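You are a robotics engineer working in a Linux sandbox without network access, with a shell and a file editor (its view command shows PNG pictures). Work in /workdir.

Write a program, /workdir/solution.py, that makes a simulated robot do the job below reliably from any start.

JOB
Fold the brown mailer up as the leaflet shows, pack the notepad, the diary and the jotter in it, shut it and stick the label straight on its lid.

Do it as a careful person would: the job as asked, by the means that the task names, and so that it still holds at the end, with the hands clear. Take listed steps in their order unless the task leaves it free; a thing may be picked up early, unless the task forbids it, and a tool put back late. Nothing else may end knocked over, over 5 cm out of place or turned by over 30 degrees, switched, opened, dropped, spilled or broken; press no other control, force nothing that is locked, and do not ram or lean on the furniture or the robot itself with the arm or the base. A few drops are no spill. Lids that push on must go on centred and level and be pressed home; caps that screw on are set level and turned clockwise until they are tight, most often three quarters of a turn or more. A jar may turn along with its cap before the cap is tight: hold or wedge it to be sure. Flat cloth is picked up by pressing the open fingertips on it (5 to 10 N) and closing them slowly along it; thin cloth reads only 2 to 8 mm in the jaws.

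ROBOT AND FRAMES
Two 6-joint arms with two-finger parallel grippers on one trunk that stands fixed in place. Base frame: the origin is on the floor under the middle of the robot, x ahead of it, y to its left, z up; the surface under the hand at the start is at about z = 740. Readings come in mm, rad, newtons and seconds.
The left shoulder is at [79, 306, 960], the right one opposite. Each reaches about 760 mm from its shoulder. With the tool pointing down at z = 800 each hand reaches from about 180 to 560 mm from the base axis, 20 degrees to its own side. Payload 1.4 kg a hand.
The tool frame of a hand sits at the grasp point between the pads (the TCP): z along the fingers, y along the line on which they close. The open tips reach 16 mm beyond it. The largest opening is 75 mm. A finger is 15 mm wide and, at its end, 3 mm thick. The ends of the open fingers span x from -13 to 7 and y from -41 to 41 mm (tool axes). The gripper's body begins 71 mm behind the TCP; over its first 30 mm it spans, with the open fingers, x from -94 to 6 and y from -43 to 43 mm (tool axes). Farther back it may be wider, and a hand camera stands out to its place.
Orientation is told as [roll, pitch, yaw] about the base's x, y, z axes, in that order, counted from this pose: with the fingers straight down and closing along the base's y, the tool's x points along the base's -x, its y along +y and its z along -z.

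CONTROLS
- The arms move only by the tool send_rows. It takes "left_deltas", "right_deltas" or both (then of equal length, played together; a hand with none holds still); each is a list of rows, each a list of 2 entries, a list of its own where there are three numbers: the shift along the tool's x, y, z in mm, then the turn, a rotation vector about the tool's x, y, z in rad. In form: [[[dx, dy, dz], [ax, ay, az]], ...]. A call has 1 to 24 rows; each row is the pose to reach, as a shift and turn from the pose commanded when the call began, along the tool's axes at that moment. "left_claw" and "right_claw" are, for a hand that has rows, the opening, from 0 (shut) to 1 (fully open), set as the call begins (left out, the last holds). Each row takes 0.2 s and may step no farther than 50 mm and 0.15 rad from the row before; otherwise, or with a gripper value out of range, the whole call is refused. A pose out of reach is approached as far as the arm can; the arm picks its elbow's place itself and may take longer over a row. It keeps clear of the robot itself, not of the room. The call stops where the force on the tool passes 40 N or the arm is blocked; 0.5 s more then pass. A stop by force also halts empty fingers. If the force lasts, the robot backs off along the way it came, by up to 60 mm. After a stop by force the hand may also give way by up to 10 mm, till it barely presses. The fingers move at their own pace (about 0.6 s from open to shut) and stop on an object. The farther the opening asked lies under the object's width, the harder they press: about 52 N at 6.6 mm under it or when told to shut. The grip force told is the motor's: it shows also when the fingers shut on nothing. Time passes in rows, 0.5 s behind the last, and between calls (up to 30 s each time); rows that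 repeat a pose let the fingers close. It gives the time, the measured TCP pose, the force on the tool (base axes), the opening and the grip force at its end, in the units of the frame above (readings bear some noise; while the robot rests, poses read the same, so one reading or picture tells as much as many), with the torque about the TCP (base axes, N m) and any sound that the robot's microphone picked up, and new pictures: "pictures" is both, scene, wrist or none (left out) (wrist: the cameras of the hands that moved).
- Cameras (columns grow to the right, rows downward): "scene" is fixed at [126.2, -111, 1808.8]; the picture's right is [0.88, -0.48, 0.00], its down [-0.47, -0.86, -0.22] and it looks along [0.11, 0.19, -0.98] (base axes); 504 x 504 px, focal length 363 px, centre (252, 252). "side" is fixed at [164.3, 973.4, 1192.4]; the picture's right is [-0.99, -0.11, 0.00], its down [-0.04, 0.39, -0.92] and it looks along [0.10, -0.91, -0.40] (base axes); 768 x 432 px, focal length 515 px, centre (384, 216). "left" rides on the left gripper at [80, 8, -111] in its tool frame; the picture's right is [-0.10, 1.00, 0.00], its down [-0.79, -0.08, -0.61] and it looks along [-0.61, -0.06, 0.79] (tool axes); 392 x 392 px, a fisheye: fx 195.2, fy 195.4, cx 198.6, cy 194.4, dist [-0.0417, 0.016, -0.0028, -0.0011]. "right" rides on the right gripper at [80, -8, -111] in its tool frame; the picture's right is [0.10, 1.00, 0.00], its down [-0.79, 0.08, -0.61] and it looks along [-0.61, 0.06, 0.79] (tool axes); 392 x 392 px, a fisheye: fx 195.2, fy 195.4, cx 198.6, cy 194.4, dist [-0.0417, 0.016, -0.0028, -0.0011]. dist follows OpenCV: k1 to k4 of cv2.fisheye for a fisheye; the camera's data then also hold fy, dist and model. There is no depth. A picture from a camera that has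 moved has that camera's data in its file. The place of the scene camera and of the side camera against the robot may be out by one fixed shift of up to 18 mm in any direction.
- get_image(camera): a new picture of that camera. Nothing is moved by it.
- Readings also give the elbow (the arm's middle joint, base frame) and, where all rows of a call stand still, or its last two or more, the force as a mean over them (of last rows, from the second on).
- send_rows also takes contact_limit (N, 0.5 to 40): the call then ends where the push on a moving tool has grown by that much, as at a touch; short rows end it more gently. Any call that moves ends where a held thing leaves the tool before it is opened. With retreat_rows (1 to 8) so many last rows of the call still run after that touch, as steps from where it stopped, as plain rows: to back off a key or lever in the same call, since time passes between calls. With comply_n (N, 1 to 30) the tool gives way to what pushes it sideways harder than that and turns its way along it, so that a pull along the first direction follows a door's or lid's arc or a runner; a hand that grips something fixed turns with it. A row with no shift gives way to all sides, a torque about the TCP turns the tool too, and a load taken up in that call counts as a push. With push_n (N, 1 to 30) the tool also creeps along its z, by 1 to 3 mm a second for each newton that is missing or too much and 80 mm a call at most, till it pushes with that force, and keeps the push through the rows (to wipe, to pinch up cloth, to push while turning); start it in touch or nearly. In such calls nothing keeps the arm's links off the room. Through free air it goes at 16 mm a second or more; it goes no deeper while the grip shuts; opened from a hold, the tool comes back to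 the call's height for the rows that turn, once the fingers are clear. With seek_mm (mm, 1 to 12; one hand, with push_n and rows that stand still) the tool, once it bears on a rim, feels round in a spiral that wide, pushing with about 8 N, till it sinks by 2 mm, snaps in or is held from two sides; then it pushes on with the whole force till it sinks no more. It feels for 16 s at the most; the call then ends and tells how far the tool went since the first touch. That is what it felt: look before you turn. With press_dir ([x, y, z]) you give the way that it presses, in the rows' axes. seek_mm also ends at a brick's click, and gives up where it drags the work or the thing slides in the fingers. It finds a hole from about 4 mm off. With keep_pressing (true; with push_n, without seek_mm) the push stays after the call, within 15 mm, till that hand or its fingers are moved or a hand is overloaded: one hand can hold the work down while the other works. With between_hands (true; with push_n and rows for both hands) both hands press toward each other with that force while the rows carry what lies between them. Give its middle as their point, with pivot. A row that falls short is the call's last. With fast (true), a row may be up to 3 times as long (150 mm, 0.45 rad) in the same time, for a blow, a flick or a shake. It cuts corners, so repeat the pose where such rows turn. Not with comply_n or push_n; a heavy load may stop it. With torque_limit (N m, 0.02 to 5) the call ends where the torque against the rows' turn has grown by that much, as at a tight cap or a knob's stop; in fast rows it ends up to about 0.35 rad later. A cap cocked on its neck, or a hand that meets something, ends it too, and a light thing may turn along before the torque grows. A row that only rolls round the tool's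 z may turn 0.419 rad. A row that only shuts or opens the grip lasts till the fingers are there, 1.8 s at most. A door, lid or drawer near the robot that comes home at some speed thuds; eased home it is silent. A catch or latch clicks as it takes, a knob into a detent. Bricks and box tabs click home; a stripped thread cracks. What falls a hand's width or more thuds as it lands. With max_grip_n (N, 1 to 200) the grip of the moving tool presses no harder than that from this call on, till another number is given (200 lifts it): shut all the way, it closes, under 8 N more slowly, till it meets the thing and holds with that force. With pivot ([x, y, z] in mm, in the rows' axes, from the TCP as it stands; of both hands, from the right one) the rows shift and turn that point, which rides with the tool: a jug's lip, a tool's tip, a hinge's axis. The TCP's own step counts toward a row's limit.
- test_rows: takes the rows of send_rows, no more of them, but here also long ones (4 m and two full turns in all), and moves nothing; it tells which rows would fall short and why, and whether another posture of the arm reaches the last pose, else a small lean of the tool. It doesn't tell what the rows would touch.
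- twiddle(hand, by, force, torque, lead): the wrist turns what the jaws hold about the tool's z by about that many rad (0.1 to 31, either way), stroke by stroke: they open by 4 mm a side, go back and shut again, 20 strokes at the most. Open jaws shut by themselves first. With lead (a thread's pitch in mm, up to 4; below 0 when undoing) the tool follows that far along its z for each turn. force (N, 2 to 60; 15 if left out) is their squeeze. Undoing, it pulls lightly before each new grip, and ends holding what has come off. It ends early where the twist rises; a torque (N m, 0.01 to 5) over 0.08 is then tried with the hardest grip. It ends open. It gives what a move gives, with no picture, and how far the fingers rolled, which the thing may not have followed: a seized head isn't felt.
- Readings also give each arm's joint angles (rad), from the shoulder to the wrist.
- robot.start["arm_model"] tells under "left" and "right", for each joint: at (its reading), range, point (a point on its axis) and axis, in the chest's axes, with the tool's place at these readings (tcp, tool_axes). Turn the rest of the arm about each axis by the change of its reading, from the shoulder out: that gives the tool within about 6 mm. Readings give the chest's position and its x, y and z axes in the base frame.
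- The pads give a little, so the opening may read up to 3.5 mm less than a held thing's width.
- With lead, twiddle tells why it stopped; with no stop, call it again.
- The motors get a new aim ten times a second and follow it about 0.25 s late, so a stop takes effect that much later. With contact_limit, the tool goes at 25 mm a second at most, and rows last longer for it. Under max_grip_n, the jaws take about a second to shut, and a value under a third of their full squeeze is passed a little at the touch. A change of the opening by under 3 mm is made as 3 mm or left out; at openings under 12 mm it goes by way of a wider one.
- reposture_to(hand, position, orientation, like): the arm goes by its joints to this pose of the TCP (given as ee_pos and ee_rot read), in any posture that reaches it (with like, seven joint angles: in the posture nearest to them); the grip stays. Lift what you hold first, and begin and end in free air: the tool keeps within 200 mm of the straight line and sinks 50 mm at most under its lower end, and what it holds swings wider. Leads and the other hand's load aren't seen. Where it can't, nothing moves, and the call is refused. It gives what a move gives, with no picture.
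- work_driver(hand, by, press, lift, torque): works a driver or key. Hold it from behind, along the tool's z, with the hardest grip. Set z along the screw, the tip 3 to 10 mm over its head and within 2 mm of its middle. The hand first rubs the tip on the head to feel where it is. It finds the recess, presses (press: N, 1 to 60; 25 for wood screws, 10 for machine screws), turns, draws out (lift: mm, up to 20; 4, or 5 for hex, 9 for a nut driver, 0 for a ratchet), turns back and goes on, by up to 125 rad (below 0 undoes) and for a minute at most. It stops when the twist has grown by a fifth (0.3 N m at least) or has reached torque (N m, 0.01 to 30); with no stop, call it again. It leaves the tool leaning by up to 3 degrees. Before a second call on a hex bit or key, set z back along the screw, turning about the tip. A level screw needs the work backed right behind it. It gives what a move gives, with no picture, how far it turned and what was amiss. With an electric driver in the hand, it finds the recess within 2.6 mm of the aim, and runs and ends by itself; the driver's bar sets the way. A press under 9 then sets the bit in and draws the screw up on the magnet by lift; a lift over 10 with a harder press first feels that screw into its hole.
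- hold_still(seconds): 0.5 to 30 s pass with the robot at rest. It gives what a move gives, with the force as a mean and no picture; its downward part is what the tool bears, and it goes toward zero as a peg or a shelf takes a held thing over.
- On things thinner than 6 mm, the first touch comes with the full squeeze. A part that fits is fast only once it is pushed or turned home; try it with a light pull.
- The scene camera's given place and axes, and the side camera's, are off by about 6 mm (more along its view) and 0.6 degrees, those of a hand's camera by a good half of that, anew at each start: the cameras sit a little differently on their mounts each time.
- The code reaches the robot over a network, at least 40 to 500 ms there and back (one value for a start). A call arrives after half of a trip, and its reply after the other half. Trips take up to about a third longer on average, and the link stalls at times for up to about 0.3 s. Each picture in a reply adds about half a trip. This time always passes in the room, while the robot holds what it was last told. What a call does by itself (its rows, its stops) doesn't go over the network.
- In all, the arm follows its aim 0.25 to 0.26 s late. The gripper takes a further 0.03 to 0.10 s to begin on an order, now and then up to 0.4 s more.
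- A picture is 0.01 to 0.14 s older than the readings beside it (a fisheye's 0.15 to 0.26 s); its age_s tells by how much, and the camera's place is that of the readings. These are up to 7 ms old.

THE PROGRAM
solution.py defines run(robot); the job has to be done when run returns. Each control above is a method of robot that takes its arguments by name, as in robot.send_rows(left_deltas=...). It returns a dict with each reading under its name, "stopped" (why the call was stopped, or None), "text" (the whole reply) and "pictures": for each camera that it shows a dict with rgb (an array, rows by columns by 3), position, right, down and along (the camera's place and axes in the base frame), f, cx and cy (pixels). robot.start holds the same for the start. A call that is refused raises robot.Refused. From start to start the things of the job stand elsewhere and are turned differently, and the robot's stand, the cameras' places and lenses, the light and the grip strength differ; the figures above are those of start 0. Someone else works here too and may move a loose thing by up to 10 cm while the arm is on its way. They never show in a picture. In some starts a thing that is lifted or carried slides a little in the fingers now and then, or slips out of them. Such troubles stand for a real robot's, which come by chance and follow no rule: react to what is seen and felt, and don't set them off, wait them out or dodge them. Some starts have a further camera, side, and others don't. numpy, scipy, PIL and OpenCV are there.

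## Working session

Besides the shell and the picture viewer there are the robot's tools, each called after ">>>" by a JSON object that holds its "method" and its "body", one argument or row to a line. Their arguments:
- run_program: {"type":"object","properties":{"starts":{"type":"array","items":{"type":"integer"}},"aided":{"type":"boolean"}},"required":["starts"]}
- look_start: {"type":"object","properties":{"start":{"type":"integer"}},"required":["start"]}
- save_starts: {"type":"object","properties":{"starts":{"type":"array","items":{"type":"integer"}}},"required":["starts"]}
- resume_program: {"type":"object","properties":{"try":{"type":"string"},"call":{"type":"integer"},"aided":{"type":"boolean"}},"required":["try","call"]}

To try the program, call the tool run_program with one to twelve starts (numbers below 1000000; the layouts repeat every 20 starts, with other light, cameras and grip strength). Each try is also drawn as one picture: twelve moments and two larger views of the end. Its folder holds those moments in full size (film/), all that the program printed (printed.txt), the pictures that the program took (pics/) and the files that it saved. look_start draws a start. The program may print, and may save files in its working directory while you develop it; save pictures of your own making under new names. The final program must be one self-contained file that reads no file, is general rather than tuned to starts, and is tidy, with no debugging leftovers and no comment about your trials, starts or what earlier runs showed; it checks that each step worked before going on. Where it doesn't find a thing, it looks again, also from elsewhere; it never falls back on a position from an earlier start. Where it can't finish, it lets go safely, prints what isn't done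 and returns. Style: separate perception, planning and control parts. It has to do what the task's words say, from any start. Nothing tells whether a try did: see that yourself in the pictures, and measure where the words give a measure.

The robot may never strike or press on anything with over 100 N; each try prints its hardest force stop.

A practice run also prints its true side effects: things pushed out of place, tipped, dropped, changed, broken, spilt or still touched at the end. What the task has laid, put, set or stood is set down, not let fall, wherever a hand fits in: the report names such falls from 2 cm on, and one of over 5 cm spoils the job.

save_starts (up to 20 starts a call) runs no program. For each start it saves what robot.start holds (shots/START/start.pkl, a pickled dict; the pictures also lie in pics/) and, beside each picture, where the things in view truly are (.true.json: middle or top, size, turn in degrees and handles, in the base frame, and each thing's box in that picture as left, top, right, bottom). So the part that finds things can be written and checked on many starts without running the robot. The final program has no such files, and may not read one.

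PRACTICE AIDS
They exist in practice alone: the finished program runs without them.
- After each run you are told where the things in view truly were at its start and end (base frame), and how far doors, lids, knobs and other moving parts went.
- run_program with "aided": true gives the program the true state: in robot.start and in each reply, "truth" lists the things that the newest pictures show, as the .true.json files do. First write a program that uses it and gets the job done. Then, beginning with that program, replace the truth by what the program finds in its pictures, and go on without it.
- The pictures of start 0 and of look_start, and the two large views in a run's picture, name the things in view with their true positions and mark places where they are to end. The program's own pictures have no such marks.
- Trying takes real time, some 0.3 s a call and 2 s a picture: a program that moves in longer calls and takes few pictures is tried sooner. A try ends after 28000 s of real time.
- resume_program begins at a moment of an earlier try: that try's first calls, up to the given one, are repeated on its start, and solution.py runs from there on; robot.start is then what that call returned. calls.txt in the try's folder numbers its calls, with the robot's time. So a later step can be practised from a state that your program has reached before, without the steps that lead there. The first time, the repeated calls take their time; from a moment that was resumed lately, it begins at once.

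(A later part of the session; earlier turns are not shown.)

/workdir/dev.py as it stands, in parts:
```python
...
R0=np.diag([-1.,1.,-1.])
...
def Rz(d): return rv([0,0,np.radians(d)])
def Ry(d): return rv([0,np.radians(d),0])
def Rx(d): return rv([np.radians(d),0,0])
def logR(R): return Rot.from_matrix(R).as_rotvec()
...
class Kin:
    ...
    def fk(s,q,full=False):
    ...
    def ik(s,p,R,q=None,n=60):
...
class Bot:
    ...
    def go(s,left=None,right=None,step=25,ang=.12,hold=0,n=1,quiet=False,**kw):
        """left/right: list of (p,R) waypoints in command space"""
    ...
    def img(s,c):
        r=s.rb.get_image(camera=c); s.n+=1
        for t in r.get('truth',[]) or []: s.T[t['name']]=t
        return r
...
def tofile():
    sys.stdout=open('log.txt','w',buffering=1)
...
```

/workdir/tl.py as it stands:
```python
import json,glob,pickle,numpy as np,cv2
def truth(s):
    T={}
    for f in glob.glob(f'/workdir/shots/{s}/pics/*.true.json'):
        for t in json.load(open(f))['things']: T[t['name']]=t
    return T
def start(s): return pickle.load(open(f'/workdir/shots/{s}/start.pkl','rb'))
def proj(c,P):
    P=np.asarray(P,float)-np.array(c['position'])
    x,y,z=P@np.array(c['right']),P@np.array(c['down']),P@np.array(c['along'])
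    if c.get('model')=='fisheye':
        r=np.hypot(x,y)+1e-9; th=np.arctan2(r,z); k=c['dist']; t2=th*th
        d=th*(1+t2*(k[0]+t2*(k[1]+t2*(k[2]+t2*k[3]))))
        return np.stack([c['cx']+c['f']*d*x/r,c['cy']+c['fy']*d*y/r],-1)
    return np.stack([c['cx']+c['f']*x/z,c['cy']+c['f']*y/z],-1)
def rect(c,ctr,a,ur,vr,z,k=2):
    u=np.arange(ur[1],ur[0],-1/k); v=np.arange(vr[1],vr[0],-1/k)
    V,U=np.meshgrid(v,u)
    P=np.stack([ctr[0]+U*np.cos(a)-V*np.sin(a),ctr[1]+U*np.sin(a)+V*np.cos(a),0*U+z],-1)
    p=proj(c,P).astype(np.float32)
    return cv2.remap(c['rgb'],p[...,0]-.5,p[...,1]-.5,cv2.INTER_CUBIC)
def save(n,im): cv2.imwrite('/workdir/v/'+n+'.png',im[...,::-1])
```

View /workdir/v/a.png

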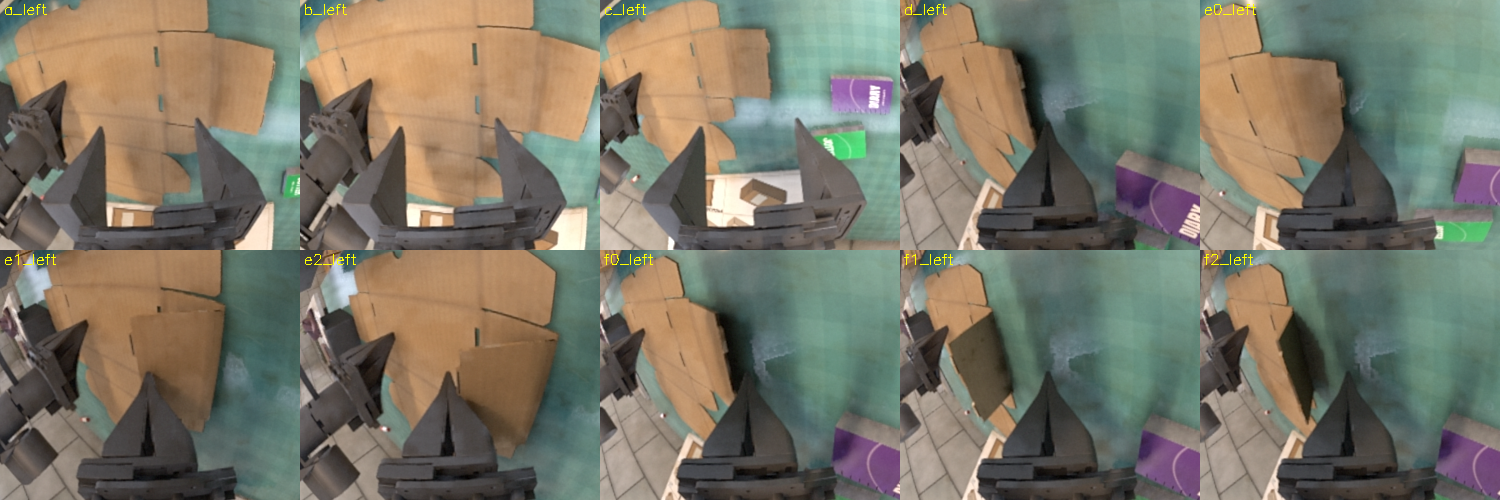

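```bash
cd /workdir
cat > col.py <<'E'
from tl import *
for s in range(0,20):
    d=start(s); T=truth(s); m=T['brown mailer']; out=[]
    for c in ('scene','left','right'):
        im=d['pictures'][c]['rgb'].astype(float)+1
        a=np.log(im[...,0]/im[...,1]); b=np.log(im[...,1]/im[...,2]); L=im.mean(2)
        card=(a>.12)&(b>.2)&(L>60); tab=(a<-.25)&(L>40)
        o=f"{c[0]} card {np.median(a[card]):.2f},{np.median(b[card]):.2f},{np.median(L[card]):.0f} tab {np.median(a[tab]):.2f},{np.median(b[tab]):.2f}"
        if c!='scene':
            g=(slice(325,355),slice(180,230)); o+=f" grip {np.median(a[g]):.2f},{np.median(b[g]):.2f},{np.median(L[g]):.0f}"
        out.append(o)
    if s%2==0: print(s,' | '.join(out))
E
python3 col.py
```

```text
0 s card 0.19,0.24,102 tab -0.34,0.06 | l card 0.24,0.28,106 tab -0.41,0.03 grip 0.07,-0.02,50 | r card 0.24,0.32,120 tab -0.39,0.05 grip 0.07,0.00,66
2 s card 0.26,0.30,113 tab -0.39,0.04 | l card 0.23,0.28,128 tab -0.43,0.03 grip 0.06,-0.01,65 | r card 0.24,0.30,120 tab -0.45,0.02 grip 0.06,-0.01,70
4 s card 0.15,0.25,99 tab -0.37,0.07 | l card 0.15,0.26,107 tab -0.42,0.03 grip 0.04,-0.03,67 | r card 0.28,0.32,117 tab -0.34,0.09 grip 0.13,0.05,66
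6 s card 0.23,0.34,99 tab -0.42,0.09 | l card 0.25,0.34,102 tab -0.40,0.08 grip 0.07,0.03,51 | r card 0.27,0.37,110 tab -0.39,0.08 grip 0.10,0.04,55
8 s card 0.24,0.31,111 tab -0.42,0.05 | l card 0.21,0.28,127 tab -0.46,0.01 grip 0.02,-0.03,66 | r card 0.22,0.28,107 tab -0.44,0.00 grip 0.03,-0.04,56
10 s card 0.26,0.30,111 tab -0.40,0.03 | l card 0.14,0.23,114 tab -0.38,0.03 grip 0.07,-0.02,72 | r card 0.27,0.33,135 tab -0.37,0.05 grip 0.10,0.04,72
12 s card 0.24,0.32,145 tab -0.40,0.04 | l card 0.14,0.23,126 tab -0.36,0.05 grip 0.11,0.02,74 | r card 0.29,0.34,174 tab -0.33,0.06 grip 0.14,0.06,80
14 s card 0.20,0.29,90 tab -0.46,0.04 | l card 0.22,0.29,103 tab -0.44,0.03 grip 0.04,-0.02,53 | r card 0.19,0.28,114 tab -0.47,0.01 grip 0.02,-0.02,57
16 s card 0.27,0.30,118 tab -0.37,0.04 | l card 0.25,0.30,159 tab -0.38,0.04 grip 0.07,-0.05,50 | r card 0.23,0.34,153 tab -0.39,0.07 grip 0.07,0.04,70
18 s card 0.21,0.27,125 tab -0.42,0.03 | l card 0.24,0.29,125 tab -0.41,0.04 grip 0.04,-0.04,56 | r card 0.24,0.30,126 tab -0.44,0.02 grip 0.05,-0.03,61
```

```bash
mkdir -p /workdir/src; cd /workdir; cat > src/a_geometry.py <<'E'
"""Fold a roll-end mailer, pack three books into it, shut it and label it.

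Lengths are in mm and angles in degrees unless a name says otherwise.  The
mailer's frame has its origin under the middle of the floor panel, u toward
the lid, v to the left and z up.
"""
import re

import cv2
import numpy as np
from scipy import ndimage
from scipy.spatial.transform import Rotation

# =============================================================================
# Geometry
# =============================================================================

TABLE_Z = 740.0
HANDS = ("left", "right")
SIDE = {"left": 1, "right": -1}
OTHER = {"left": "right", "right": "left"}
TOOL_DOWN = np.diag([-1.0, 1.0, -1.0])


def vec(*a):
    return np.array(a, float)


def unit(v):
    return np.asarray(v, float) / np.linalg.norm(v)


def rot(w):
    """Rotation matrix of a rotation vector (rad)."""
    x, y, z = w
    angle = (x * x + y * y + z * z) ** 0.5
    if angle < 1e-12:
        return np.eye(3)
    k = np.array([[0, -z, y], [z, 0, -x], [-y, x, 0]]) / angle
    return np.eye(3) + np.sin(angle) * k + (1 - np.cos(angle)) * (k @ k)


def rotvec(matrix):
    return Rotation.from_matrix(matrix).as_rotvec()


def rx(deg):
    return rot((np.radians(deg), 0, 0))


def ry(deg):
    return rot((0, np.radians(deg), 0))


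def rz(deg):
    return rot((0, 0, np.radians(deg)))


def wrap(deg, period=360.0):
    return (deg + period / 2) % period - period / 2


class Pose:
    """A rigid motion: a rotation R, then a shift p."""

    def __init__(self, p=(0, 0, 0), R=None):
        self.p = np.array(p, float)
        self.R = np.eye(3) if R is None else R

    def __matmul__(self, other):
        return Pose(self.p + self.R @ other.p, self.R @ other.R)

    def __call__(self, points):
        return np.asarray(points, float) @ self.R.T + self.p

    def inv(self):
        return Pose(-self.R.T @ self.p, self.R.T)

    def shifted(self, d):
        return Pose(self.p + d, self.R)

    def toward(self, other, share):
        turn = rotvec(self.R.T @ other.R)
        return Pose(self.p + share * (other.p - self.p), self.R @ rot(share * turn))

    def gap(self, other):
        """Distance (mm) and angle (rad) to another pose."""
        return np.linalg.norm(other.p - self.p), np.linalg.norm(rotvec(self.R.T @ other.R))

    @property
    def yaw(self):
        return np.degrees(np.arctan2(self.R[1, 0], self.R[0, 0]))


def on_table(x, y, yaw):
    return Pose((x, y, TABLE_Z), rz(yaw))


# ---- The die-cut blank ------------------------------------------------------

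CARD = 3.0


def arc(u, v, radius, start, end, n=6):
    return [(u + radius * np.cos(a), v + radius * np.sin(a)) for a in np.radians(np.linspace(start, end, n))]


def both_sides(half):
    return half + [(u, -v) for u, v in reversed(half)]


def die_cut():
    """name -> (parent, a point of its crease, the crease's axis, outline), parents first."""
    panels = {
        "floor": (None, None, None, both_sides([(-59, 108.2), (59, 108.2)])),
        "front": ("floor", (-59, 0), (0, 1),
                  both_sides([(-106.5, 0.01), (-107.8, 5), (-111.5, 8.7), (-116.5, 10), (-116.5, 105), (-59, 105)])),
        "back": ("floor", (59, 0), (0, -1), both_sides([(59, 105), (117, 105)])),
        "lid": ("back", (117, 0), (0, -1), both_sides([(117, 97.5), (231, 97.5)])),
        "tuck": ("lid", (231, 0), (0, -1), both_sides([(231, 92.5)] + arc(263.5, 72.5, 20, 90, 0))),
    }
    ear = [(61.5, 105), (61.5, 155), (65, 159.5), (100, 159.5), (114, 135), (115, 105)]
    flaps = {
        "front ear": ("front", 105, [(-u, v) for u, v in ear]),
        "back ear": ("back", 105, ear),
        "outer": ("floor", 108.2, [(-59, 108.2), (-59, 166.3), (59, 166.3), (59, 108.2)]),
        "top": ("outer", 166.3, [(-56, 166.3), (-56, 173.2), (56, 173.2), (56, 166.3)]),
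        "inner": ("top", 173.2, [(-56, 173.2), (-53, 228.5), (53, 228.5), (56, 173.2)]),
        "wing": ("lid", 97.5, [(119.5, 97.5), (125, 113), (135, 126), (150, 137), (169, 146), (207.5, 146),
                               (225, 97.5)]),
    }
    for hand, s in SIDE.items():
        for name, (parent, v, outline) in flaps.items():
            parent = f"{hand} {parent}" if parent in flaps else parent
            panels[f"{hand} {name}"] = (parent, (0, s * v), (s, 0), [(a, s * b) for a, b in outline])
    return panels


PANELS = die_cut()
CREASES = [name for name in PANELS if name != "floor"]


def panel_poses(folds):
    """Where each panel's flat coordinates go, in the mailer's frame, at these crease angles."""
    poses = {}
    for name, (parent, point, axis, _) in PANELS.items():
        if parent is None:
            poses[name] = Pose()
            continue
        R = rot(np.radians(folds.get(name, 0.0)) * vec(*axis, 0))
        pivot = vec(*point, CARD / 2)
        poses[name] = poses[parent] @ Pose(pivot - R @ pivot, R)
    return poses


def outline_samples(outline, spacing):
    """Points along a polygon, with the outward normal at each."""
    corners = np.array(outline, float)
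    following = np.roll(corners, -1, 0)
    sense = np.sign(np.sum(corners[:, 0] * following[:, 1] - corners[:, 1] * following[:, 0]))
    points, normals = [], []
    for a, b in zip(corners, following):
        length = np.linalg.norm(b - a)
        count = int(round(length / spacing))
        for i in range(count):
            points.append(a + (b - a) * (i + 0.5) / count)
            normals.append(sense * vec(b[1] - a[1], a[0] - b[0]) / length)
    return np.array(points), np.array(normals)
E
cat > src/c_vision.py <<'E'


# =============================================================================
# Perception
# =============================================================================

class Picture:
    """A camera's picture with its lens, its given pose and its colour classes."""

    def __init__(self, name, data):
        self.name = name
        self.rgb = np.asarray(data["rgb"])
        axes = np.column_stack([data["right"], data["down"], data["along"]])
        self.pose = Pose(data["position"], Rotation.from_matrix(axes).as_matrix())
        self.focal = vec(data["f"], data.get("fy", data["f"]))
        self.centre = vec(data["cx"], data["cy"]) - 0.5
        self.dist = np.array(data["dist"], float) if data.get("model") == "fisheye" else None
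        self.smooth = cv2.GaussianBlur(self.rgb.astype(np.float32), (0, 0), 0.6) + 2.0
        red, green, blue = np.moveaxis(self.smooth, 2, 0)
        self.light = self.smooth.mean(2)
        self.warm, self.yellow = np.log(red / green), np.log(green / blue)
        self.table = (self.warm < -0.06) & (self.yellow > -0.3) & (self.light > 22)
        self.card = (self.warm > 0.09) & (self.warm + self.yellow > 0.3) & (self.yellow > 0.13) & (self.light > 25)

    def project(self, points, pose=None):
        """Pixels of base-frame points, seen from the given pose."""
        pose = pose or self.pose
        local = (np.asarray(points, float) - pose.p) @ pose.R
        if self.dist is None:
            return self.centre + self.focal * local[..., :2] / np.maximum(local[..., 2:], 1.0)
        radius = np.hypot(local[..., 0], local[..., 1]) + 1e-9
        angle = np.arctan2(radius, local[..., 2])
        return self.centre + self.focal * local[..., :2] * (self._bent(np.minimum(angle, 1.7)) / radius)[..., None]

    def _bent(self, angle):
        k, t = self.dist, angle * angle
        return angle * (1 + t * (k[0] + t * (k[1] + t * (k[2] + t * k[3]))))

    def rays(self, pixels):
        """Unit directions of pixels in the camera's own axes."""
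        xy = (np.asarray(pixels, float) - self.centre) / self.focal
        radius = np.linalg.norm(xy, axis=-1, keepdims=True) + 1e-9
        if self.dist is None:
            angle = np.arctan(radius)
        else:
            angles = np.linspace(0, 1.7, 400)
            angle = np.interp(radius, self._bent(angles), angles)
        return np.concatenate([xy / radius * np.sin(angle), np.cos(angle)], -1)

    def inside(self, pixels):
        height, width = self.light.shape
        ok = ((pixels >= 2) & (pixels <= (width - 3, height - 3))).all(-1)
        if self.dist is not None:
            ok &= np.linalg.norm(pixels - self.centre, axis=-1) < 192
        return ok

    @staticmethod
    def sample(layer, pixels):
        flat = np.asarray(pixels, np.float32).reshape(-1, 2)
        layer = layer.astype(np.float32, copy=False)
        planes = [layer] if layer.ndim == 2 else np.moveaxis(layer, 2, 0)
        values = [ndimage.map_coordinates(p, flat.T[::-1], order=1) for p in planes]
        return np.stack(values, -1).reshape(np.shape(pixels)[:-1] + layer.shape[2:])


class Shape:
    """The mailer's panels and edge samples, placed by a pose and crease angles."""

    def __init__(self, spacing=5.0):
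        self.samples = {}
        for name, (_, _, _, outline) in PANELS.items():
            points, normals = outline_samples(outline, spacing)
            rim, _ = outline_samples(outline, 12.0)
            self.samples[name] = (points, normals)

    def edges(self, pose, folds):
        """Edge points on both faces, the edge's direction there and its outward normal."""
        poses = panel_poses(folds)
        faces, along, outward = [], [], []
        for name, (points, normals) in self.samples.items():
            place = pose @ poses[name]
            zero = np.zeros((len(points), 1))
            faces.append(np.stack([place(np.hstack([points, zero + z])) for z in (0, CARD)], 1))
            along.append(np.hstack([-normals[:, 1:], normals[:, :1], zero]) @ place.R.T)
            outward.append(np.hstack([normals, zero]) @ place.R.T)
        return np.concatenate(faces), np.concatenate(along), np.concatenate(outward)

    @staticmethod
    def mask(picture, camera, pose, folds, scale=2):
        """The mailer's silhouette, drawn `scale` times finer than the picture."""
        mask = np.zeros(np.array(picture.light.shape) * scale, np.uint8)
        for name, place in panel_poses(folds).items():
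            corners = np.array(PANELS[name][3], float)
            steps = np.linspace(0, 1, 6, endpoint=False)[:, None]
            rim = (corners[:, None] + steps * (np.roll(corners, -1, 0) - corners)[:, None]).reshape(-1, 2)
            for z in (0, CARD / 2, CARD):
                pixels = picture.project((pose @ place)(np.column_stack([rim, np.full(len(rim), z)])), camera)
                pixels = np.clip((pixels + 0.5) * scale - 0.5, -4000, 4000)
                cv2.fillPoly(mask, [np.round(pixels * 8).astype(np.int32)], 1, shift=3)
        return mask


SHAPE = Shape()


def silhouette(picture, camera, pose, folds):
    """Edge samples on the mailer's outline: (index, face), pixel, outward normal in the picture."""
    faces, along, _ = SHAPE.edges(pose, folds)
    pixels = picture.project(faces, camera)
    tangent = picture.project(faces[:, 0] + along, camera) - pixels[:, 0]
    tangent /= np.linalg.norm(tangent, axis=1, keepdims=True) + 1e-9
    normal = tangent[:, ::-1] * (1, -1)
    mask = SHAPE.mask(picture, camera, pose, folds)
    found = []
    for sign in (1, -1):
        face = (sign * np.einsum("nfk,nk->nf", pixels, normal)).argmax(1)
        pixel = pixels[np.arange(len(face)), face]
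        ok = picture.inside(pixel)
        for reach in (1.5, 3.0):
            probe = np.round((pixel + sign * reach * normal + 0.5) * 2 - 0.5).astype(int)
            probe = np.clip(probe, 0, np.array(mask.shape[::-1]) - 1)
            ok &= mask[probe[:, 1], probe[:, 0]] == 0
        found.append((np.flatnonzero(ok), face[ok], pixel[ok], sign * normal[ok]))
    return [np.concatenate(part) for part in zip(*found)]


def card_edges(picture, pixels, normals, reach):
    """How far along each normal the nearest step from card to table lies (nan: none)."""
    steps = np.arange(-reach - 3, reach + 3.01, 0.5)
    line = pixels[:, None] + steps[:, None] * normals[:, None]
    seen = picture.inside(line)
    card = (picture.sample(picture.card, line) > 0.5) & seen
    table = (picture.sample(picture.table, line) > 0.5) & seen
    colour = picture.sample(picture.smooth, line)
    level = colour[..., 0] - colour[..., 1] - 0.04 * colour[..., 1]
    k = np.arange(6, len(steps) - 6)
    middle = (level[:, k - 4] + level[:, k + 5]) / 2
    crossing = (level[:, k] >= middle) & (level[:, k + 1] < middle) & card[:, k - 5] & table[:, k + 6]
    offset = steps[k] + 0.5 * (level[:, k] - middle) / np.maximum(level[:, k] - level[:, k + 1], 1e-6)
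    offset = np.where(crossing, offset, np.inf)
    best = offset[np.arange(len(offset)), np.abs(offset).argmin(1)]
    return np.where(np.isfinite(best), best, np.nan)


def fit_edges(pictures, state, sigmas, reaches, start=None):
    """Fit parameters so that the mailer's drawn outline lies on its edges in the pictures.

    state(x) gives (camera poses, the mailer's pose, crease angles); the prior on x is zero
    with these sigmas.  Returns x, its covariance and the share of the outline that was matched.
    """
    sigmas = np.asarray(sigmas, float)
    x = np.zeros(len(sigmas)) if start is None else np.array(start, float)
    for reach in reaches:
        cameras, pose, folds = state(x)
        matches, drawn = [], 0
        for picture, camera in zip(pictures, cameras):
            index, face, pixel, normal = silhouette(picture, camera, pose, folds)
            offset = card_edges(picture, pixel, normal, reach) if len(index) else np.zeros(0)
            ok = np.isfinite(offset)
            matches.append((index[ok], face[ok], pixel[ok] + offset[ok, None] * normal[ok], normal[ok]))
            drawn += len(index)

        def residuals(y):
            cams, place, angles = state(y)
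            faces = SHAPE.edges(place, angles)[0]
            return np.concatenate([np.einsum("nk,nk->n", p.project(faces[i, f], c) - target, n)
                                   for p, c, (i, f, target, n) in zip(pictures, cams, matches)])

        r = residuals(x)
        nudges = np.diag(sigmas * 1e-3)
        J = np.column_stack([(residuals(x + d) - r) * 1e3 for d in nudges])
        step, scale = np.zeros(len(x)), max(0.6, reach / 4)
        for _ in range(8):
            weight = 0.5 / scale ** 2 / (1 + ((r + J @ step) / scale) ** 2) ** 2
            H = J.T @ (J * weight[:, None]) + np.eye(len(x))
            step = -np.linalg.solve(H, J.T @ (weight * r) + x / sigmas)
        x = x + step * sigmas
    matched = np.sum(np.abs(r + J @ step) < 1.2)
    return x, np.linalg.inv(H) * np.outer(sigmas, sigmas), matched, drawn
E
cat > build.py <<'E'
import glob,sys
s=''.join(open(f).read() for f in sorted(glob.glob('/workdir/src/*.py')))
open('/workdir/lib.py','w').write(s)
if 'final' in sys.argv: open('/workdir/solution.py','w').write(s)
E
cat >> tl.py <<'E'
def mpose(T):
    import lib
    m=T['brown mailer']; a=m['yaw']+90
    P=lib.panel_poses({}); 
    H={'left inner wall':(0,222.4),'right inner wall':(0,-222.4),'left front ear':(-82.7,152),'right front ear':(-82.7,-152),'left back ear':(82.7,152),'right back ear':(82.7,-152)}
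    A=[(0,0)]; B=[m['centre'][:2]]
    for n,h in H.items():
        if 'brown mailer '+n in T: A.append(h); B.append(T['brown mailer '+n]['handles'][0][:2])
    A=np.array(A,float);B=np.array(B,float)
    if len(A)>2:
        a0=A-A.mean(0); b0=B-B.mean(0); a=np.degrees(np.arctan2((a0[:,0]*b0[:,1]-a0[:,1]*b0[:,0]).sum(),(a0*b0).sum()))
    c=B.mean(0)-lib.rz(a)[:2,:2]@A.mean(0)
    return lib.on_table(*c,a)
def overlay(pic,cam,pose,folds,k=2,all=False):
    import lib
    im=cv2.resize(pic.rgb,None,fx=k,fy=k,interpolation=cv2.INTER_CUBIC)
    px=pic.project(lib.SHAPE.edges(pose,folds)[0][:,1],cam) if all else lib.silhouette(pic,cam,pose,folds)[2]
    for p in px:
        if np.abs(p).max()<3000: cv2.circle(im,tuple(np.round((p+.5)*k-.5).astype(int).tolist()),1,(255,0,255),-1)
    return im
E
python3 build.py; cat > t1.py <<'E'
from tl import *
from lib import *
import time
ims=[]; acc=[]
for s in range(20):
    d=start(s); M=mpose(truth(s))
    for h in HANDS:
        pic=Picture(h,d['pictures'][h]); t=time.time()
        st=lambda x:([Pose(pic.pose.p+x[:3],rot(np.radians(x[3:]))@pic.pose.R)],M,{})
        x,C,n,dr=fit_edges([pic],st,[10]*3+[3]*3,[24,16,10,6,3,2,2])
        print(s,h[0],x.round(1),np.sqrt(np.diag(C)).round(1)[[0,2,3]],n,dr,round(time.time()-t,1)) if s<8 else 0
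        if n>200:
            cam=st(x)[0][0]; k=3
            V,U=np.meshgrid(np.arange(245,-245,-1/k),np.arange(295,-130,-1/k))
            p=pic.project(M(np.stack([U,V,0*U+2],-1)),cam).astype(np.float32)
            im=cv2.remap(pic.rgb,p[...,0],p[...,1],cv2.INTER_CUBIC).astype(float)
            ok=cv2.remap(cv2.erode((pic.card|pic.table|cv2.morphologyEx((pic.card|pic.table).astype(np.uint8),cv2.MORPH_CLOSE,np.ones((5,5))).astype(bool)).astype(np.uint8),np.ones((5,5))),p[...,0],p[...,1],cv2.INTER_NEAREST)
            w=ok*np.linalg.norm(np.gradient(p,axis=0),axis=-1)**2*np.linalg.norm(np.gradient(p,axis=1),axis=-1)**2
            if not acc: acc=[0,0]
            acc[0]+=im*w[...,None]; acc[1]+=w
im=(acc[0]/(acc[1][...,None]+1e-12)).clip(0,255).astype(np.uint8)
for n,P in PANELS.items():
    for q in outline_samples(P[3],3)[0]: cv2.circle(im,(int(round((245-q[1])*k)),int(round((295-q[0])*k))),1,(255,0,255),-1)
save('a',im[:,:800])
E
python3 t1.py
```

```text
0 l [ 2.5  3.1 -4.4 -0.7 -0.2 -1.7] [1.6 1.7 0.2] 167 254 0.1
0 r [ 1.  -4.8  5.1  0.2  2.4  0.1] [0.9 0.7 0.2] 265 331 0.1
1 l [ 5.3  0.1  3.  -2.3  2.  -1.3] [1.7 2.3 0.1] 270 314 0.1
1 r [ 1.8  8.8 -3.7 -1.8 -0.3 -4.2] [0.9 0.8 0.2] 267 330 0.1
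2 l [ 8.1  0.1 -1.4  2.3  2.9  0.5] [1.6 1.4 0.2] 218 323 0.1
2 r [-1.8 -0.2 -4.  -2.3 -1.4  1.5] [1.6 3.1 0.2] 159 305 0.1
3 l [-0.7 -2.7  0.4 -0.6 -0.6 -0.3] [1.5 1.9 0.2] 236 326 0.1
3 r [ 1.6 -5.   2.1 -0.5  0.5 -0.2] [1.2 1.2 0.2] 227 327 0.1
4 l [-6.5  7.  -5.  -0.8 -3.8 -0.6] [1.8 3.3 0.2] 246 291 0.1
4 r [-2.3  5.6 -5.4 -1.6 -1.4  1.7] [0.7 1.2 0.2] 258 326 0.1
5 l [-14.   -2.4   0.5  -1.3  -4.2   2. ] [1.3 2.  0.2] 267 324 0.1
5 r [ 4.   6.2 -1.1 -0.8  1.2 -3.9] [0.8 0.7 0.2] 254 328 0.1
6 l [-6.6 -4.1 -0.5 -0.2 -2.7  2.5] [1.2 1.4 0.2] 211 265 0.1
6 r [-18.3   8.5  -9.9   2.4  -4.1   1.3] [0.7 0.7 0.2] 277 333 0.1
7 l [-3.1 -2.2 -3.5  1.3 -1.8  0.8] [1.2 0.9 0.2] 226 268 0.1
7 r [-12.2   4.5  -4.2   3.4  -3.3   1. ] [1.2 1.3 0.2] 243 329 0.1
```

View /workdir/v/a.png

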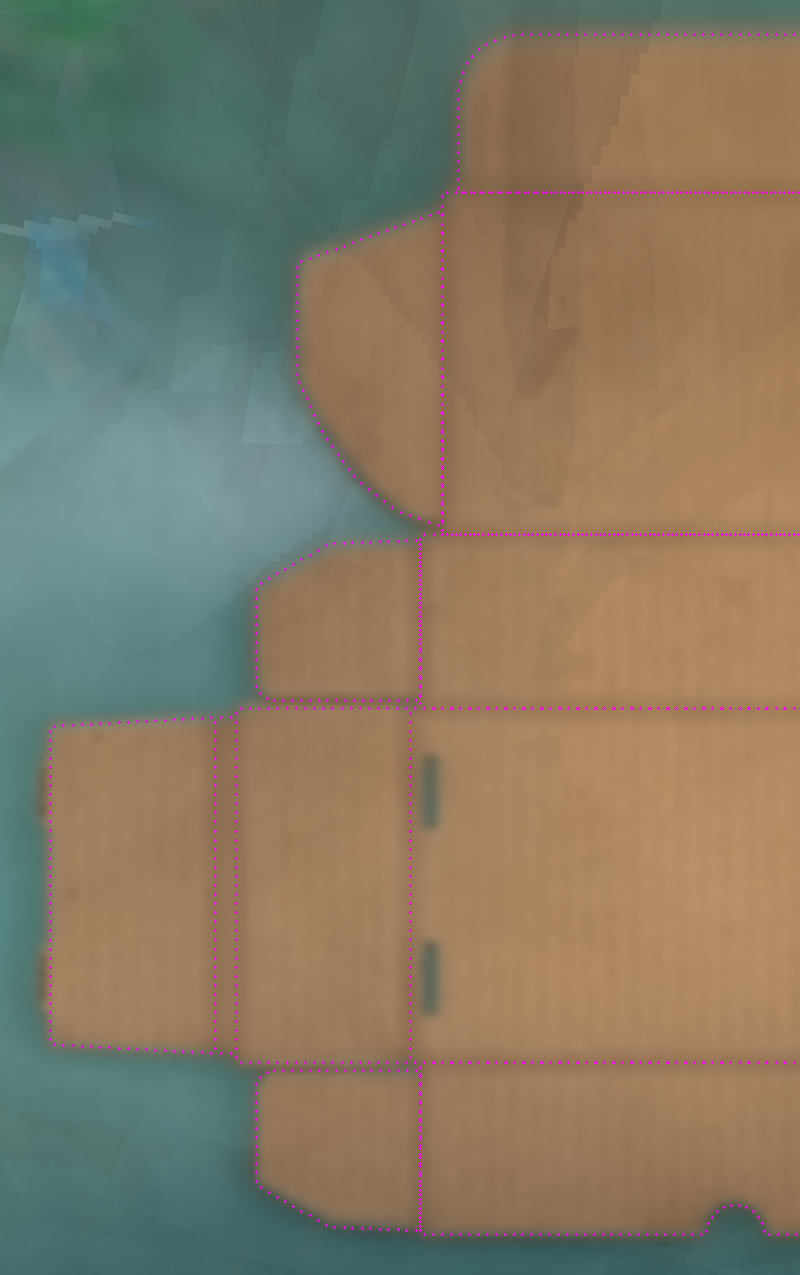

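```bash
cd /workdir
cat > solution.py <<'E'
import sys
sys.path.insert(0,'/workdir')
from dev import *
def run(robot):
    tofile()
    b=Bot(robot); rng=np.random.default_rng(int(b.r['left_ee_pos'][0])); m=b.T['brown mailer']; C=np.array(m['centre'])
    park={'left':([300,500,980],Rz(0)@R0),'right':([300,-500,980],Rz(0)@R0)}
    b.go(**park,step=45); data=[]
    for h,s in (('left',1),('right',-1)):
        K=Kin(robot.start,h); n=0
        while n<30:
            p=np.array([C[0]+rng.uniform(-120,100),C[1]+s*rng.uniform(-30,190),rng.uniform(790,930)])
            R=Rx(-s*rng.uniform(-10,50))@Ry(rng.uniform(-30,15))@Rz(-s*rng.uniform(-50,100))@R0
            q,e=K.ik(p,R)
            if e>1 or (q<K.rng[:,0]+.1).any() or (q>K.rng[:,1]-.1).any(): continue
            c,Q=s_cmd=b.cmd[h]
            t=robot.test_rows(**{h+'_deltas':[[(Q.T@(p-c)).tolist(),logR(Q.T@R).tolist()]]})
            if n<2: print(t)
            if 'short' in t['text'] and 'none' not in t['text'].lower()[:40] and 'no row' not in t['text']: print('T',t['text'][:200]); continue
            try: b.go(**{h:(p,R),h+'_claw':[1,1,0,.5][n%4]},step=45,ang=.14,hold=2)
            except RuntimeError: continue
            r=b.img(h); data.append(dict(h=h,pic=r['pictures'][h],cmd=b.cmd[h],read={k:v for k,v in b.r.items() if k not in('pictures','truth','text')})); n+=1
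        b.go(**{h:[(b.cmd[h][0]+[0,0,80],None),park[h]]},step=45)
    pickle.dump(dict(data=data,scene=b.img('scene')['pictures'],side=b.img('side')['pictures']),open('cal.pkl','wb'))
E
```

```text
(no output)
```

>>> {"method": "run_program", "body": {
  "starts": [4,9],
  "aided": true
}}

```text
start 4: the program ran to its end; ended at 190 s after 185 calls; force stops 0; side effects: none; picture: runs/008_start4/film.png
truly, at the start (base frame, mm): brown mailer middle [401.0, 107.0, 741.0], turned -95.0 degrees; notepad middle [380.0, 444.0, 748.0], turned 79.0 degrees; brown mailer inside top [405.0, 107.0, 743.0], turned -95.0 degrees; diary middle [557.0, 352.0, 748.0], turned 38.0 degrees; jotter middle [635.0, 451.0, 748.0], turned 5.0 degrees; label middle [559.0, -234.0, 815.0], turned -109.0 degrees; brown mailer right front ear middle [304.0, -16.0, 741.0], turned to -0.0 degrees (shut 90.0, open 0.0); brown mailer front wall middle [314.0, 115.0, 741.0], turned to 0.0 degrees (shut 90.0, open 0.0); brown mailer right outer wall middle [390.0, -30.0, 741.0], turned to 0.0 degrees (shut 90.0, open 0.0); brown mailer right wall top middle [387.0, -62.0, 741.0], turned to 0.0 degrees (shut 90.0, open 0.0); brown mailer right inner wall middle [384.0, -94.0, 741.0], turned to 0.0 degrees (shut 90.0, open 0.0); brown mailer right back ear middle [477.0, -31.0, 741.0], turned to 0.0 degrees (shut 90.0, open 0.0); brown mailer back wall middle [489.0, 100.0, 741.0], turned to -0.0 degrees (shut 90.0, open 0.0); brown mailer left front ear middle [326.0, 245.0, 741.0], turned to -0.0 degrees (shut 90.0, open 0.0); brown mailer left outer wall middle [413.0, 244.0, 741.0], turned to 0.0 degrees (shut 90.0, open 0.0); brown mailer right lid wing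 middle [566.0, -26.0, 741.0], turned to 0.0 degrees (shut 90.0, open 0.0)
truly, at the end (base frame, mm): brown mailer middle [401.0, 107.0, 741.0], turned -95.0 degrees; notepad middle [380.0, 444.0, 748.0], turned 79.0 degrees; brown mailer inside top [405.0, 107.0, 743.0], turned -95.0 degrees; diary middle [557.0, 352.0, 748.0], turned 38.0 degrees; jotter middle [635.0, 451.0, 748.0], turned 5.0 degrees; label middle [559.0, -234.0, 815.0], turned -109.0 degrees; brown mailer left inner wall middle [418.0, 308.0, 741.0], turned to 0.0 degrees (shut 90.0, open 0.0); brown mailer left wall top middle [416.0, 276.0, 741.0], turned to 0.0 degrees (shut 90.0, open 0.0); brown mailer left front ear middle [326.0, 245.0, 741.0], turned to -0.0 degrees (shut 90.0, open 0.0); brown mailer left outer wall middle [413.0, 244.0, 741.0], turned to 0.0 degrees (shut 90.0, open 0.0); brown mailer left back ear middle [499.0, 230.0, 741.0], turned to 0.0 degrees (shut 90.0, open 0.0); label feeder middle [595.0, -247.0, 777.0], turned -109.0 degrees
truly, parts that move: brown mailer right front ear turns from 90 (shut) to 0 (open) degrees: -0 at the start, -0 to -0 on the way, -0 at the end; brown mailer front wall turns from 90 (shut) to 0 (open) degrees: 0 at the start, 0 to 0 on the way, 0 at the end; brown mailer right outer wall turns from 90 (shut) to 0 (open) degrees: 0 at the start, 0 to 0 on the way, 0 at the end; brown mailer right wall top turns from 90 (shut) to 0 (open) degrees: 0 at the start, 0 to 0 on the way, 0 at the end; brown mailer right inner wall turns from 90 (shut) to 0 (open) degrees: 0 at the start, 0 to 0 on the way, 0 at the end; brown mailer right back ear turns from 90 (shut) to 0 (open) degrees: 0 at the start, 0 to 0 on the way, 0 at the end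; brown mailer back wall turns from 90 (shut) to 0 (open) degrees: -0 at the start, -0 to -0 on the way, -0 at the end; brown mailer left front ear turns from 90 (shut) to 0 (open) degrees: -0 at the start, -0 to -0 on the way, -0 at the end

start 9: the program crashed; ended at 119 s after 92 calls; force stops 0; side effects: none; picture: runs/008_start9/film.png
truly, at the start (base frame, mm): brown mailer middle [421.0, -20.0, 741.0], turned -69.0 degrees; notepad middle [482.0, 272.0, 748.0], turned -30.0 degrees; brown mailer inside top [425.0, -19.0, 743.0], turned -69.0 degrees; diary middle [471.0, 402.0, 748.0], turned 72.0 degrees; jotter middle [633.0, 285.0, 748.0], turned 145.0 degrees; label middle [440.0, -356.0, 815.0], turned -63.0 degrees; brown mailer left inner wall middle [347.0, 167.0, 741.0], turned to 0.0 degrees (shut 90.0, open 0.0); brown mailer left wall top middle [359.0, 138.0, 741.0], turned to 0.0 degrees (shut 90.0, open 0.0); brown mailer left outer wall middle [371.0, 108.0, 741.0], turned to -0.0 degrees (shut 90.0, open 0.0); brown mailer left back ear middle [454.0, 133.0, 741.0], turned to 0.0 degrees (shut 90.0, open 0.0); brown mailer left front ear middle [292.0, 70.0, 741.0], turned to -0.0 degrees (shut 90.0, open 0.0); label feeder middle [474.0, -339.0, 777.0], turned -63.0 degrees; brown mailer left lid wing middle [541.0, 154.0, 741.0], turned to 0.0 degrees (shut 90.0, open 0.0); brown mailer back wall middle [503.0, 12.0, 741.0], turned to -0.0 degrees (shut 90.0, open 0.0); brown mailer front wall middle [339.0, -52.0, 741.0], turned to 0.0 degrees (shut 90.0, open 0.0); brown mailer right front ear middle [388.0, -174.0, 741.0], turned to -0.0 degrees (shut 90.0, open 0.0)
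truly, at the end (base frame, mm): brown mailer middle [421.0, -20.0, 741.0], turned -69.0 degrees; notepad middle [482.0, 272.0, 748.0], turned -30.0 degrees; brown mailer inside top [425.0, -19.0, 743.0], turned -69.0 degrees; diary middle [471.0, 402.0, 748.0], turned 72.0 degrees; jotter middle [633.0, 285.0, 748.0], turned 145.0 degrees; label middle [440.0, -356.0, 815.0], turned -63.0 degrees; brown mailer back wall middle [503.0, 12.0, 741.0], turned to -0.0 degrees (shut 90.0, open 0.0); brown mailer front wall middle [339.0, -52.0, 741.0], turned to 0.0 degrees (shut 90.0, open 0.0); brown mailer right outer wall middle [471.0, -148.0, 741.0], turned to -0.0 degrees (shut 90.0, open 0.0); brown mailer right back ear middle [550.0, -111.0, 741.0], turned to 0.0 degrees (shut 90.0, open 0.0); brown mailer left outer wall middle [371.0, 108.0, 741.0], turned to -0.0 degrees (shut 90.0, open 0.0); brown mailer left back ear middle [454.0, 133.0, 741.0], turned to 0.0 degrees (shut 90.0, open 0.0); brown mailer lid middle [583.0, 44.0, 741.0], turned to -0.0 degrees (shut 90.0, open 0.0); brown mailer right front ear middle [388.0, -174.0, 741.0], turned to -0.0 degrees (shut 90.0, open 0.0); brown mailer right wall top middle [483.0, -178.0, 741.0], turned to 0.0 degrees (shut 90.0, open 0.0); brown mailer left front ear middle [292.0, 70.0, 741.0], turned to -0.0 degrees (shut 90.0, open 0.0)
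truly, parts that move: brown mailer left inner wall turns from 90 (shut) to 0 (open) degrees: 0 at the start, 0 to 0 on the way, 0 at the end; brown mailer left wall top turns from 90 (shut) to 0 (open) degrees: 0 at the start, 0 to 0 on the way, 0 at the end; brown mailer left outer wall turns from 90 (shut) to 0 (open) degrees: -0 at the start, -0 to -0 on the way, -0 at the end; brown mailer left back ear turns from 90 (shut) to 0 (open) degrees: 0 at the start, 0 to 0 on the way, 0 at the end; brown mailer left front ear turns from 90 (shut) to 0 (open) degrees: -0 at the start, -0 to -0 on the way, -0 at the end; brown mailer left lid wing turns from 90 (shut) to 0 (open) degrees: 0 at the start, 0 to 0 on the way, 0 at the end; brown mailer back wall turns from 90 (shut) to 0 (open) degrees: -0 at the start, -0 to -0 on the way, -0 at the end; brown mailer front wall turns from 90 (shut) to 0 (open) degrees: 0 at the start, 0 to 0 on the way, 0 at the end
Traceback (most recent call last):
  File "solution.py", line 23, in run
    b.go(**{h:[(b.cmd[h][0]+[0,0,80],None),park[h]]},step=45)
    ~~~~^^^^^^^^^^^^^^^^^^^^^^^^^^^^^^^^^^^^^^^^^^^^^^^^^^^^^
  File "/workdir/dev.py", line 71, in go
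    if short: raise RuntimeError('short')
              ^^^^^^^^^^^^^^^^^^^^^^^^^^^
RuntimeError: short
```

```bash
cd /workdir; ls runs; head -14 runs/008*4/log.txt | cut -c1-330
```

```text
002_start5
003_start5
004_start5
005_start4
006_start4
007_start5
008_start4
008_start9
 #1 t=3.0 l p=[297.9 501.7 973.5] err=[-2.1  1.7 -6.5] rot=[-0.4  0.8 -0.1] F=[-0.2, 0.5, -1.8] w=75.0
 #1 t=3.0 r p=[ 299.2 -500.3  980.5] err=[-0.8 -0.3  0.5] rot=[-0.6  0.1  0. ] F=[-5.0, 3.9, -3.5] w=75.0
{'stopped': None, 'text': 'every row is in reach', 'every row is in reach': '', 'truth': [{'name': 'brown mailer', 'centre': [401.0, 107.0, 741.0], 'size': [216.0, 118.0, 3.0], 'yaw': -95.0, 'tilt': 0, 'foot_top_z': [740.0, 743.0]}, {'name': 'notepad', 'centre': [380.0, 444.0, 748.0], 'size': [90.0, 56.0, 16.0], 'yaw': 79.0, 'ti
 #2 t=6.3 l p=[413.6 175.2 930.8] err=[0. 3. 1.] rot=[ 0.1 -0.2  0.7] F=[-5.6, 2.4, -1.7] w=75.0
{'stopped': None, 'text': 'every row is in reach', 'every row is in reach': '', 'truth': [{'name': 'brown mailer', 'centre': [401.0, 107.0, 741.0], 'size': [216.0, 118.0, 3.0], 'yaw': -95.0, 'tilt': 0, 'foot_top_z': [740.0, 743.0]}, {'name': 'notepad', 'centre': [380.0, 444.0, 748.0], 'size': [90.0, 56.0, 16.0], 'yaw': 79.0, 'ti
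 #4 t=10.9 l p=[367.1 237.5 834.2] err=[-1.7 -0.1 -4.9] rot=[ 0.3  0.6 -0.6] F=[2.7, 1.1, -1.0] w=75.0
 #6 t=15.4 l p=[339.3 186.5 868. ] err=[ 0.7  0.9 -2.2] rot=[0.2 0.8 0.6] F=[3.4, -0.2, 0.0] w=0.0
 #8 t=18.9 l p=[424.5  95.4 862.2] err=[ 0.4  2.  -3.6] rot=[-0.   0.5 -0.1] F=[3.2, 0.1, -0.3] w=37.9
 #10 t=22.3 l p=[446.5 265.3 909.1] err=[-1.3 -1.8  0.6] rot=[-0.2 -0.   0. ] F=[-3.1, -0.8, -0.3] w=75.0
 #12 t=26.0 l p=[392.3 240.9 843.2] err=[ 0.5  0.  -2.8] rot=[ 0.7  0.5 -0.3] F=[3.2, 1.7, -0.8] w=75.0
 #14 t=28.0 l p=[383.  228.3 814.7] err=[-0.   2.1 -2.2] rot=[-0.2  0.4 -0.3] F=[3.5, 0.2, -1.2] w=0.0
 #16 t=30.1 l p=[284.2 114.3 875.4] err=[-1.7  2.2 -1.3] rot=[-0.2  0.3 -0.2] F=[-1.5, 2.1, -2.0] w=37.9
 #18 t=32.4 l p=[310.5 125.2 874. ] err=[1.5 0.2 2.3] rot=[ 0.3 -0.2  0. ] F=[0.2, -1.2, 1.3] w=75.0
 #20 t=34.4 l p=[464.1 157.6 813.8] err=[-2.4 -0.2  0.8] rot=[0.2 0.5 0.2] F=[-5.2, -0.2, 2.6] w=75.0
```

```bash
cd /workdir; cat > t2.py <<'E'
from tl import *
from lib import *
import dev,sys
from scipy.optimize import least_squares
s=4; D=pickle.load(open('runs/008_start4/cal.pkl','rb'))['data']; st0=start(s); M=mpose(truth(s))
for h in HANDS:
    K=dev.Kin(st0,h); rows=[]; fkerr=[]
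    for d in D:
        if d['h']!=h: continue
        pic=Picture(h,d['pic']); q=np.array(d['read'][h+'_joint angles'])[[0,1,3,4,5,6]]
        st=lambda x:([Pose(pic.pose.p+x[:3],rot(np.radians(x[3:]))@pic.pose.R)],M,{})
        x,C,n,dr=fit_edges([pic],st,[15]*3+[4]*3,[24,16,10,6,3,2,2])
        tool=Pose(*dev.pose(d['read'],h)); mount=tool.inv()@pic.pose; cam=st(x)[0][0]
        p,R=K.fk(q); fkerr.append(np.r_[p-tool.p,np.degrees(rotvec(R@tool.R.T))])
        if n>110 and n>.45*dr: rows.append((q,tool,mount,cam,C,n))
    print(h,len(rows),'fk-read',np.abs(fkerr).max(0).round(2),'mount',rows[0][2].p.round(1),rows[5][2].p.round(1))
    E=np.array([np.r_[(r[3]@r[2].inv()).p-r[1].p,np.degrees(rotvec(r[3].R@r[2].R.T@r[1].R.T))] for r in rows]); print(' raw tcp err mean',E.mean(0).round(1),'sd',E.std(0).round(1))
    def tau(q):
        p,R,pts,axs=K.fk(q,True)
        ms=[((pts[1]+pts[2])/2,1.3,2),((pts[2]+pts[3])/2,1.0,3),(pts[4],.45,4),(pts[5],.4,5),(p+R@[-40,0,-85],.7,6)]
        return np.array([sum(m*np.cross(c-pts[i],[0,0,-9.81e-3])@axs[i] for c,m,k in ms if k>i) for i in range(6)])
    T=[tau(r[0]) for r in rows]
    def res(x,mode,raw=False):
        out=[]
        for (q,tool,mount,cam,C,n),t in zip(rows,T):
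            dq=np.radians(x[:6]+(x[12:18]*t if 'g' in mode else 0)+(x[18:24]*np.tanh(t/.05) if 'b' in mode else 0))
            A=Pose(*K.fk(q+dq)); B=Pose(*K.fk(q)); tr=A@B.inv()@tool
            if 'B' in mode: tr=Pose(x[24:27],np.eye(3))@Pose(K.pt[0],rot(np.radians(x[27:30])))@Pose(-K.pt[0])@tr
            c=tr@mount@Pose(x[6:9],rot(np.radians(x[9:12])))
            e=np.r_[c.p-cam.p,np.degrees(rotvec(c.R@cam.R.T))]
            out.append(np.r_[(c@mount.inv()).p-(cam@mount.inv()).p,e[3:]] if raw else np.linalg.solve(np.linalg.cholesky(C+np.diag([.1]*3+[.003]*3)),e))
        return np.array(out) if raw else np.r_[np.concatenate(out),x/np.r_[[3]*6,[3]*3,[.4]*3,[1]*6,[1]*6,[5]*3,[1]*3]]
    for mode in ('','g','gb','gB','gbB'):
        o=least_squares(res,np.zeros(30),args=(mode,),loss='soft_l1'); e=res(o.x,mode,True)
        print(' ',mode,round(o.cost),'rms',(1.48*np.median(np.abs(e),0)).round(2).tolist(),'\n     off',o.x[:6].round(1).tolist(),'mount',o.x[6:12].round(1).tolist(),'g',o.x[12:18].round(2).tolist() if 'g' in mode else '',o.x[18:24].round(2).tolist() if 'b' in mode else '',o.x[24:].round(1).tolist() if 'B' in mode else '')
E
python3 t2.py
```

```text
left 30 fk-read [0.6  0.73 0.43 0.1  0.09 0.12] mount [  79.6    7.6 -110.2] [  81.3    7.4 -110.2]
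 raw tcp err mean [-0.6  1.   5.2 -1.4 -1.7 -0.6] sd [2.1 2.5 2.  0.8 0.7 0.5]
   240 rms [1.35, 1.56, 1.28, 0.39, 0.23, 0.17] 
     off [-0.6, -0.8, 1.3, -1.6, -1.5, -1.2] mount [-1.0, 2.9, -3.8, -0.6, 0.3, 0.3] g   
  g 189 rms [0.79, 1.48, 0.9, 0.42, 0.18, 0.16] 
     off [-0.7, -1.6, 0.8, -1.7, -1.5, -1.3] mount [-0.8, 2.7, -2.5, -0.6, 0.2, 0.3] g [-0.0, 0.06, 0.15, 0.19, -0.33, 0.93]  
  gb 181 rms [0.84, 1.58, 0.9, 0.42, 0.2, 0.19] 
     off [-0.7, -1.3, 0.8, -1.7, -1.5, -1.2] mount [-0.8, 2.7, -2.8, -0.6, 0.2, 0.3] g [0.0, 0.06, 0.14, 0.05, -0.7, 0.03] [0.0, -0.14, 0.08, 0.11, 0.1, 0.51] 
  gB 106 rms [0.55, 1.21, 0.38, 0.16, 0.12, 0.15] 
     off [-0.6, 0.4, 0.5, -1.2, -2.1, -1.2] mount [-0.2, 2.1, -2.2, -0.6, 0.2, 0.2] g [0.0, 0.07, 0.03, 0.38, 0.88, 2.01]  [-1.7, 0.3, -1.6, 0.2, -1.8, 0.1]
  gbB 94 rms [0.57, 1.1, 0.43, 0.15, 0.12, 0.2] 
     off [-0.6, 0.5, 0.5, -1.3, -2.0, -1.1] mount [-0.2, 2.0, -2.3, -0.6, 0.2, 0.2] g [0.0, 0.06, 0.02, 0.27, 0.65, 0.04] [-0.0, 0.06, 0.05, 0.1, 0.08, 0.62] [-1.6, 0.3, -1.0, 0.1, -1.8, 0.1]
right 30 fk-read [0.66 0.77 0.74 0.15 0.12 0.2 ] mount [  79.3   -8.4 -111.9] [  81.5   -8.3 -112.7]
 raw tcp err mean [-1.3  0.5 -2.8 -1.9 -1.3  1.2] sd [2.1 2.5 1.4 0.3 0.3 0.4]
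   236 rms [1.27, 1.7, 1.57, 0.31, 0.2, 0.13] 
     off [0.5, 0.5, -0.0, -0.0, 1.9, -1.4] mount [4.6, 1.1, -1.3, 0.2, 0.2, 0.0] g   
  g 203 rms [1.34, 1.39, 0.95, 0.23, 0.15, 0.13] 
     off [0.5, 1.1, -1.2, -0.2, 2.0, -1.4] mount [4.4, 1.2, -1.7, 0.1, 0.3, 0.0] g [-0.0, -0.05, 0.21, 0.21, -0.14, 0.26]  
  gb 200 rms [1.27, 1.5, 0.84, 0.24, 0.15, 0.15] 
     off [0.5, 1.0, -1.0, -0.2, 2.0, -1.4] mount [4.4, 1.1, -1.7, 0.1, 0.3, 0.0] g [0.0, -0.05, 0.19, 0.16, -0.57, 0.02] [0.0, 0.11, -0.11, 0.1, 0.1, 0.27] 
  gB 121 rms [0.96, 1.11, 0.61, 0.07, 0.16, 0.2] 
     off [0.2, 0.6, 0.4, 0.2, 1.3, -1.3] mount [3.9, 1.5, -2.7, 0.1, 0.3, 0.0] g [0.0, 0.04, 0.03, 0.21, 0.62, 1.12]  [2.3, 4.5, -4.7, 0.3, -1.5, 0.0]
  gbB 115 rms [0.9, 1.1, 0.57, 0.09, 0.18, 0.2] 
     off [0.2, 0.8, 0.3, 0.1, 1.3, -1.3] mount [3.8, 1.3, -2.6, 0.1, 0.3, 0.0] g [0.0, 0.03, 0.03, 0.17, 0.43, 0.02] [-0.0, 0.09, 0.04, 0.07, 0.07, 0.58] [2.4, 4.3, -3.9, 0.4, -1.5, 0.0]
```

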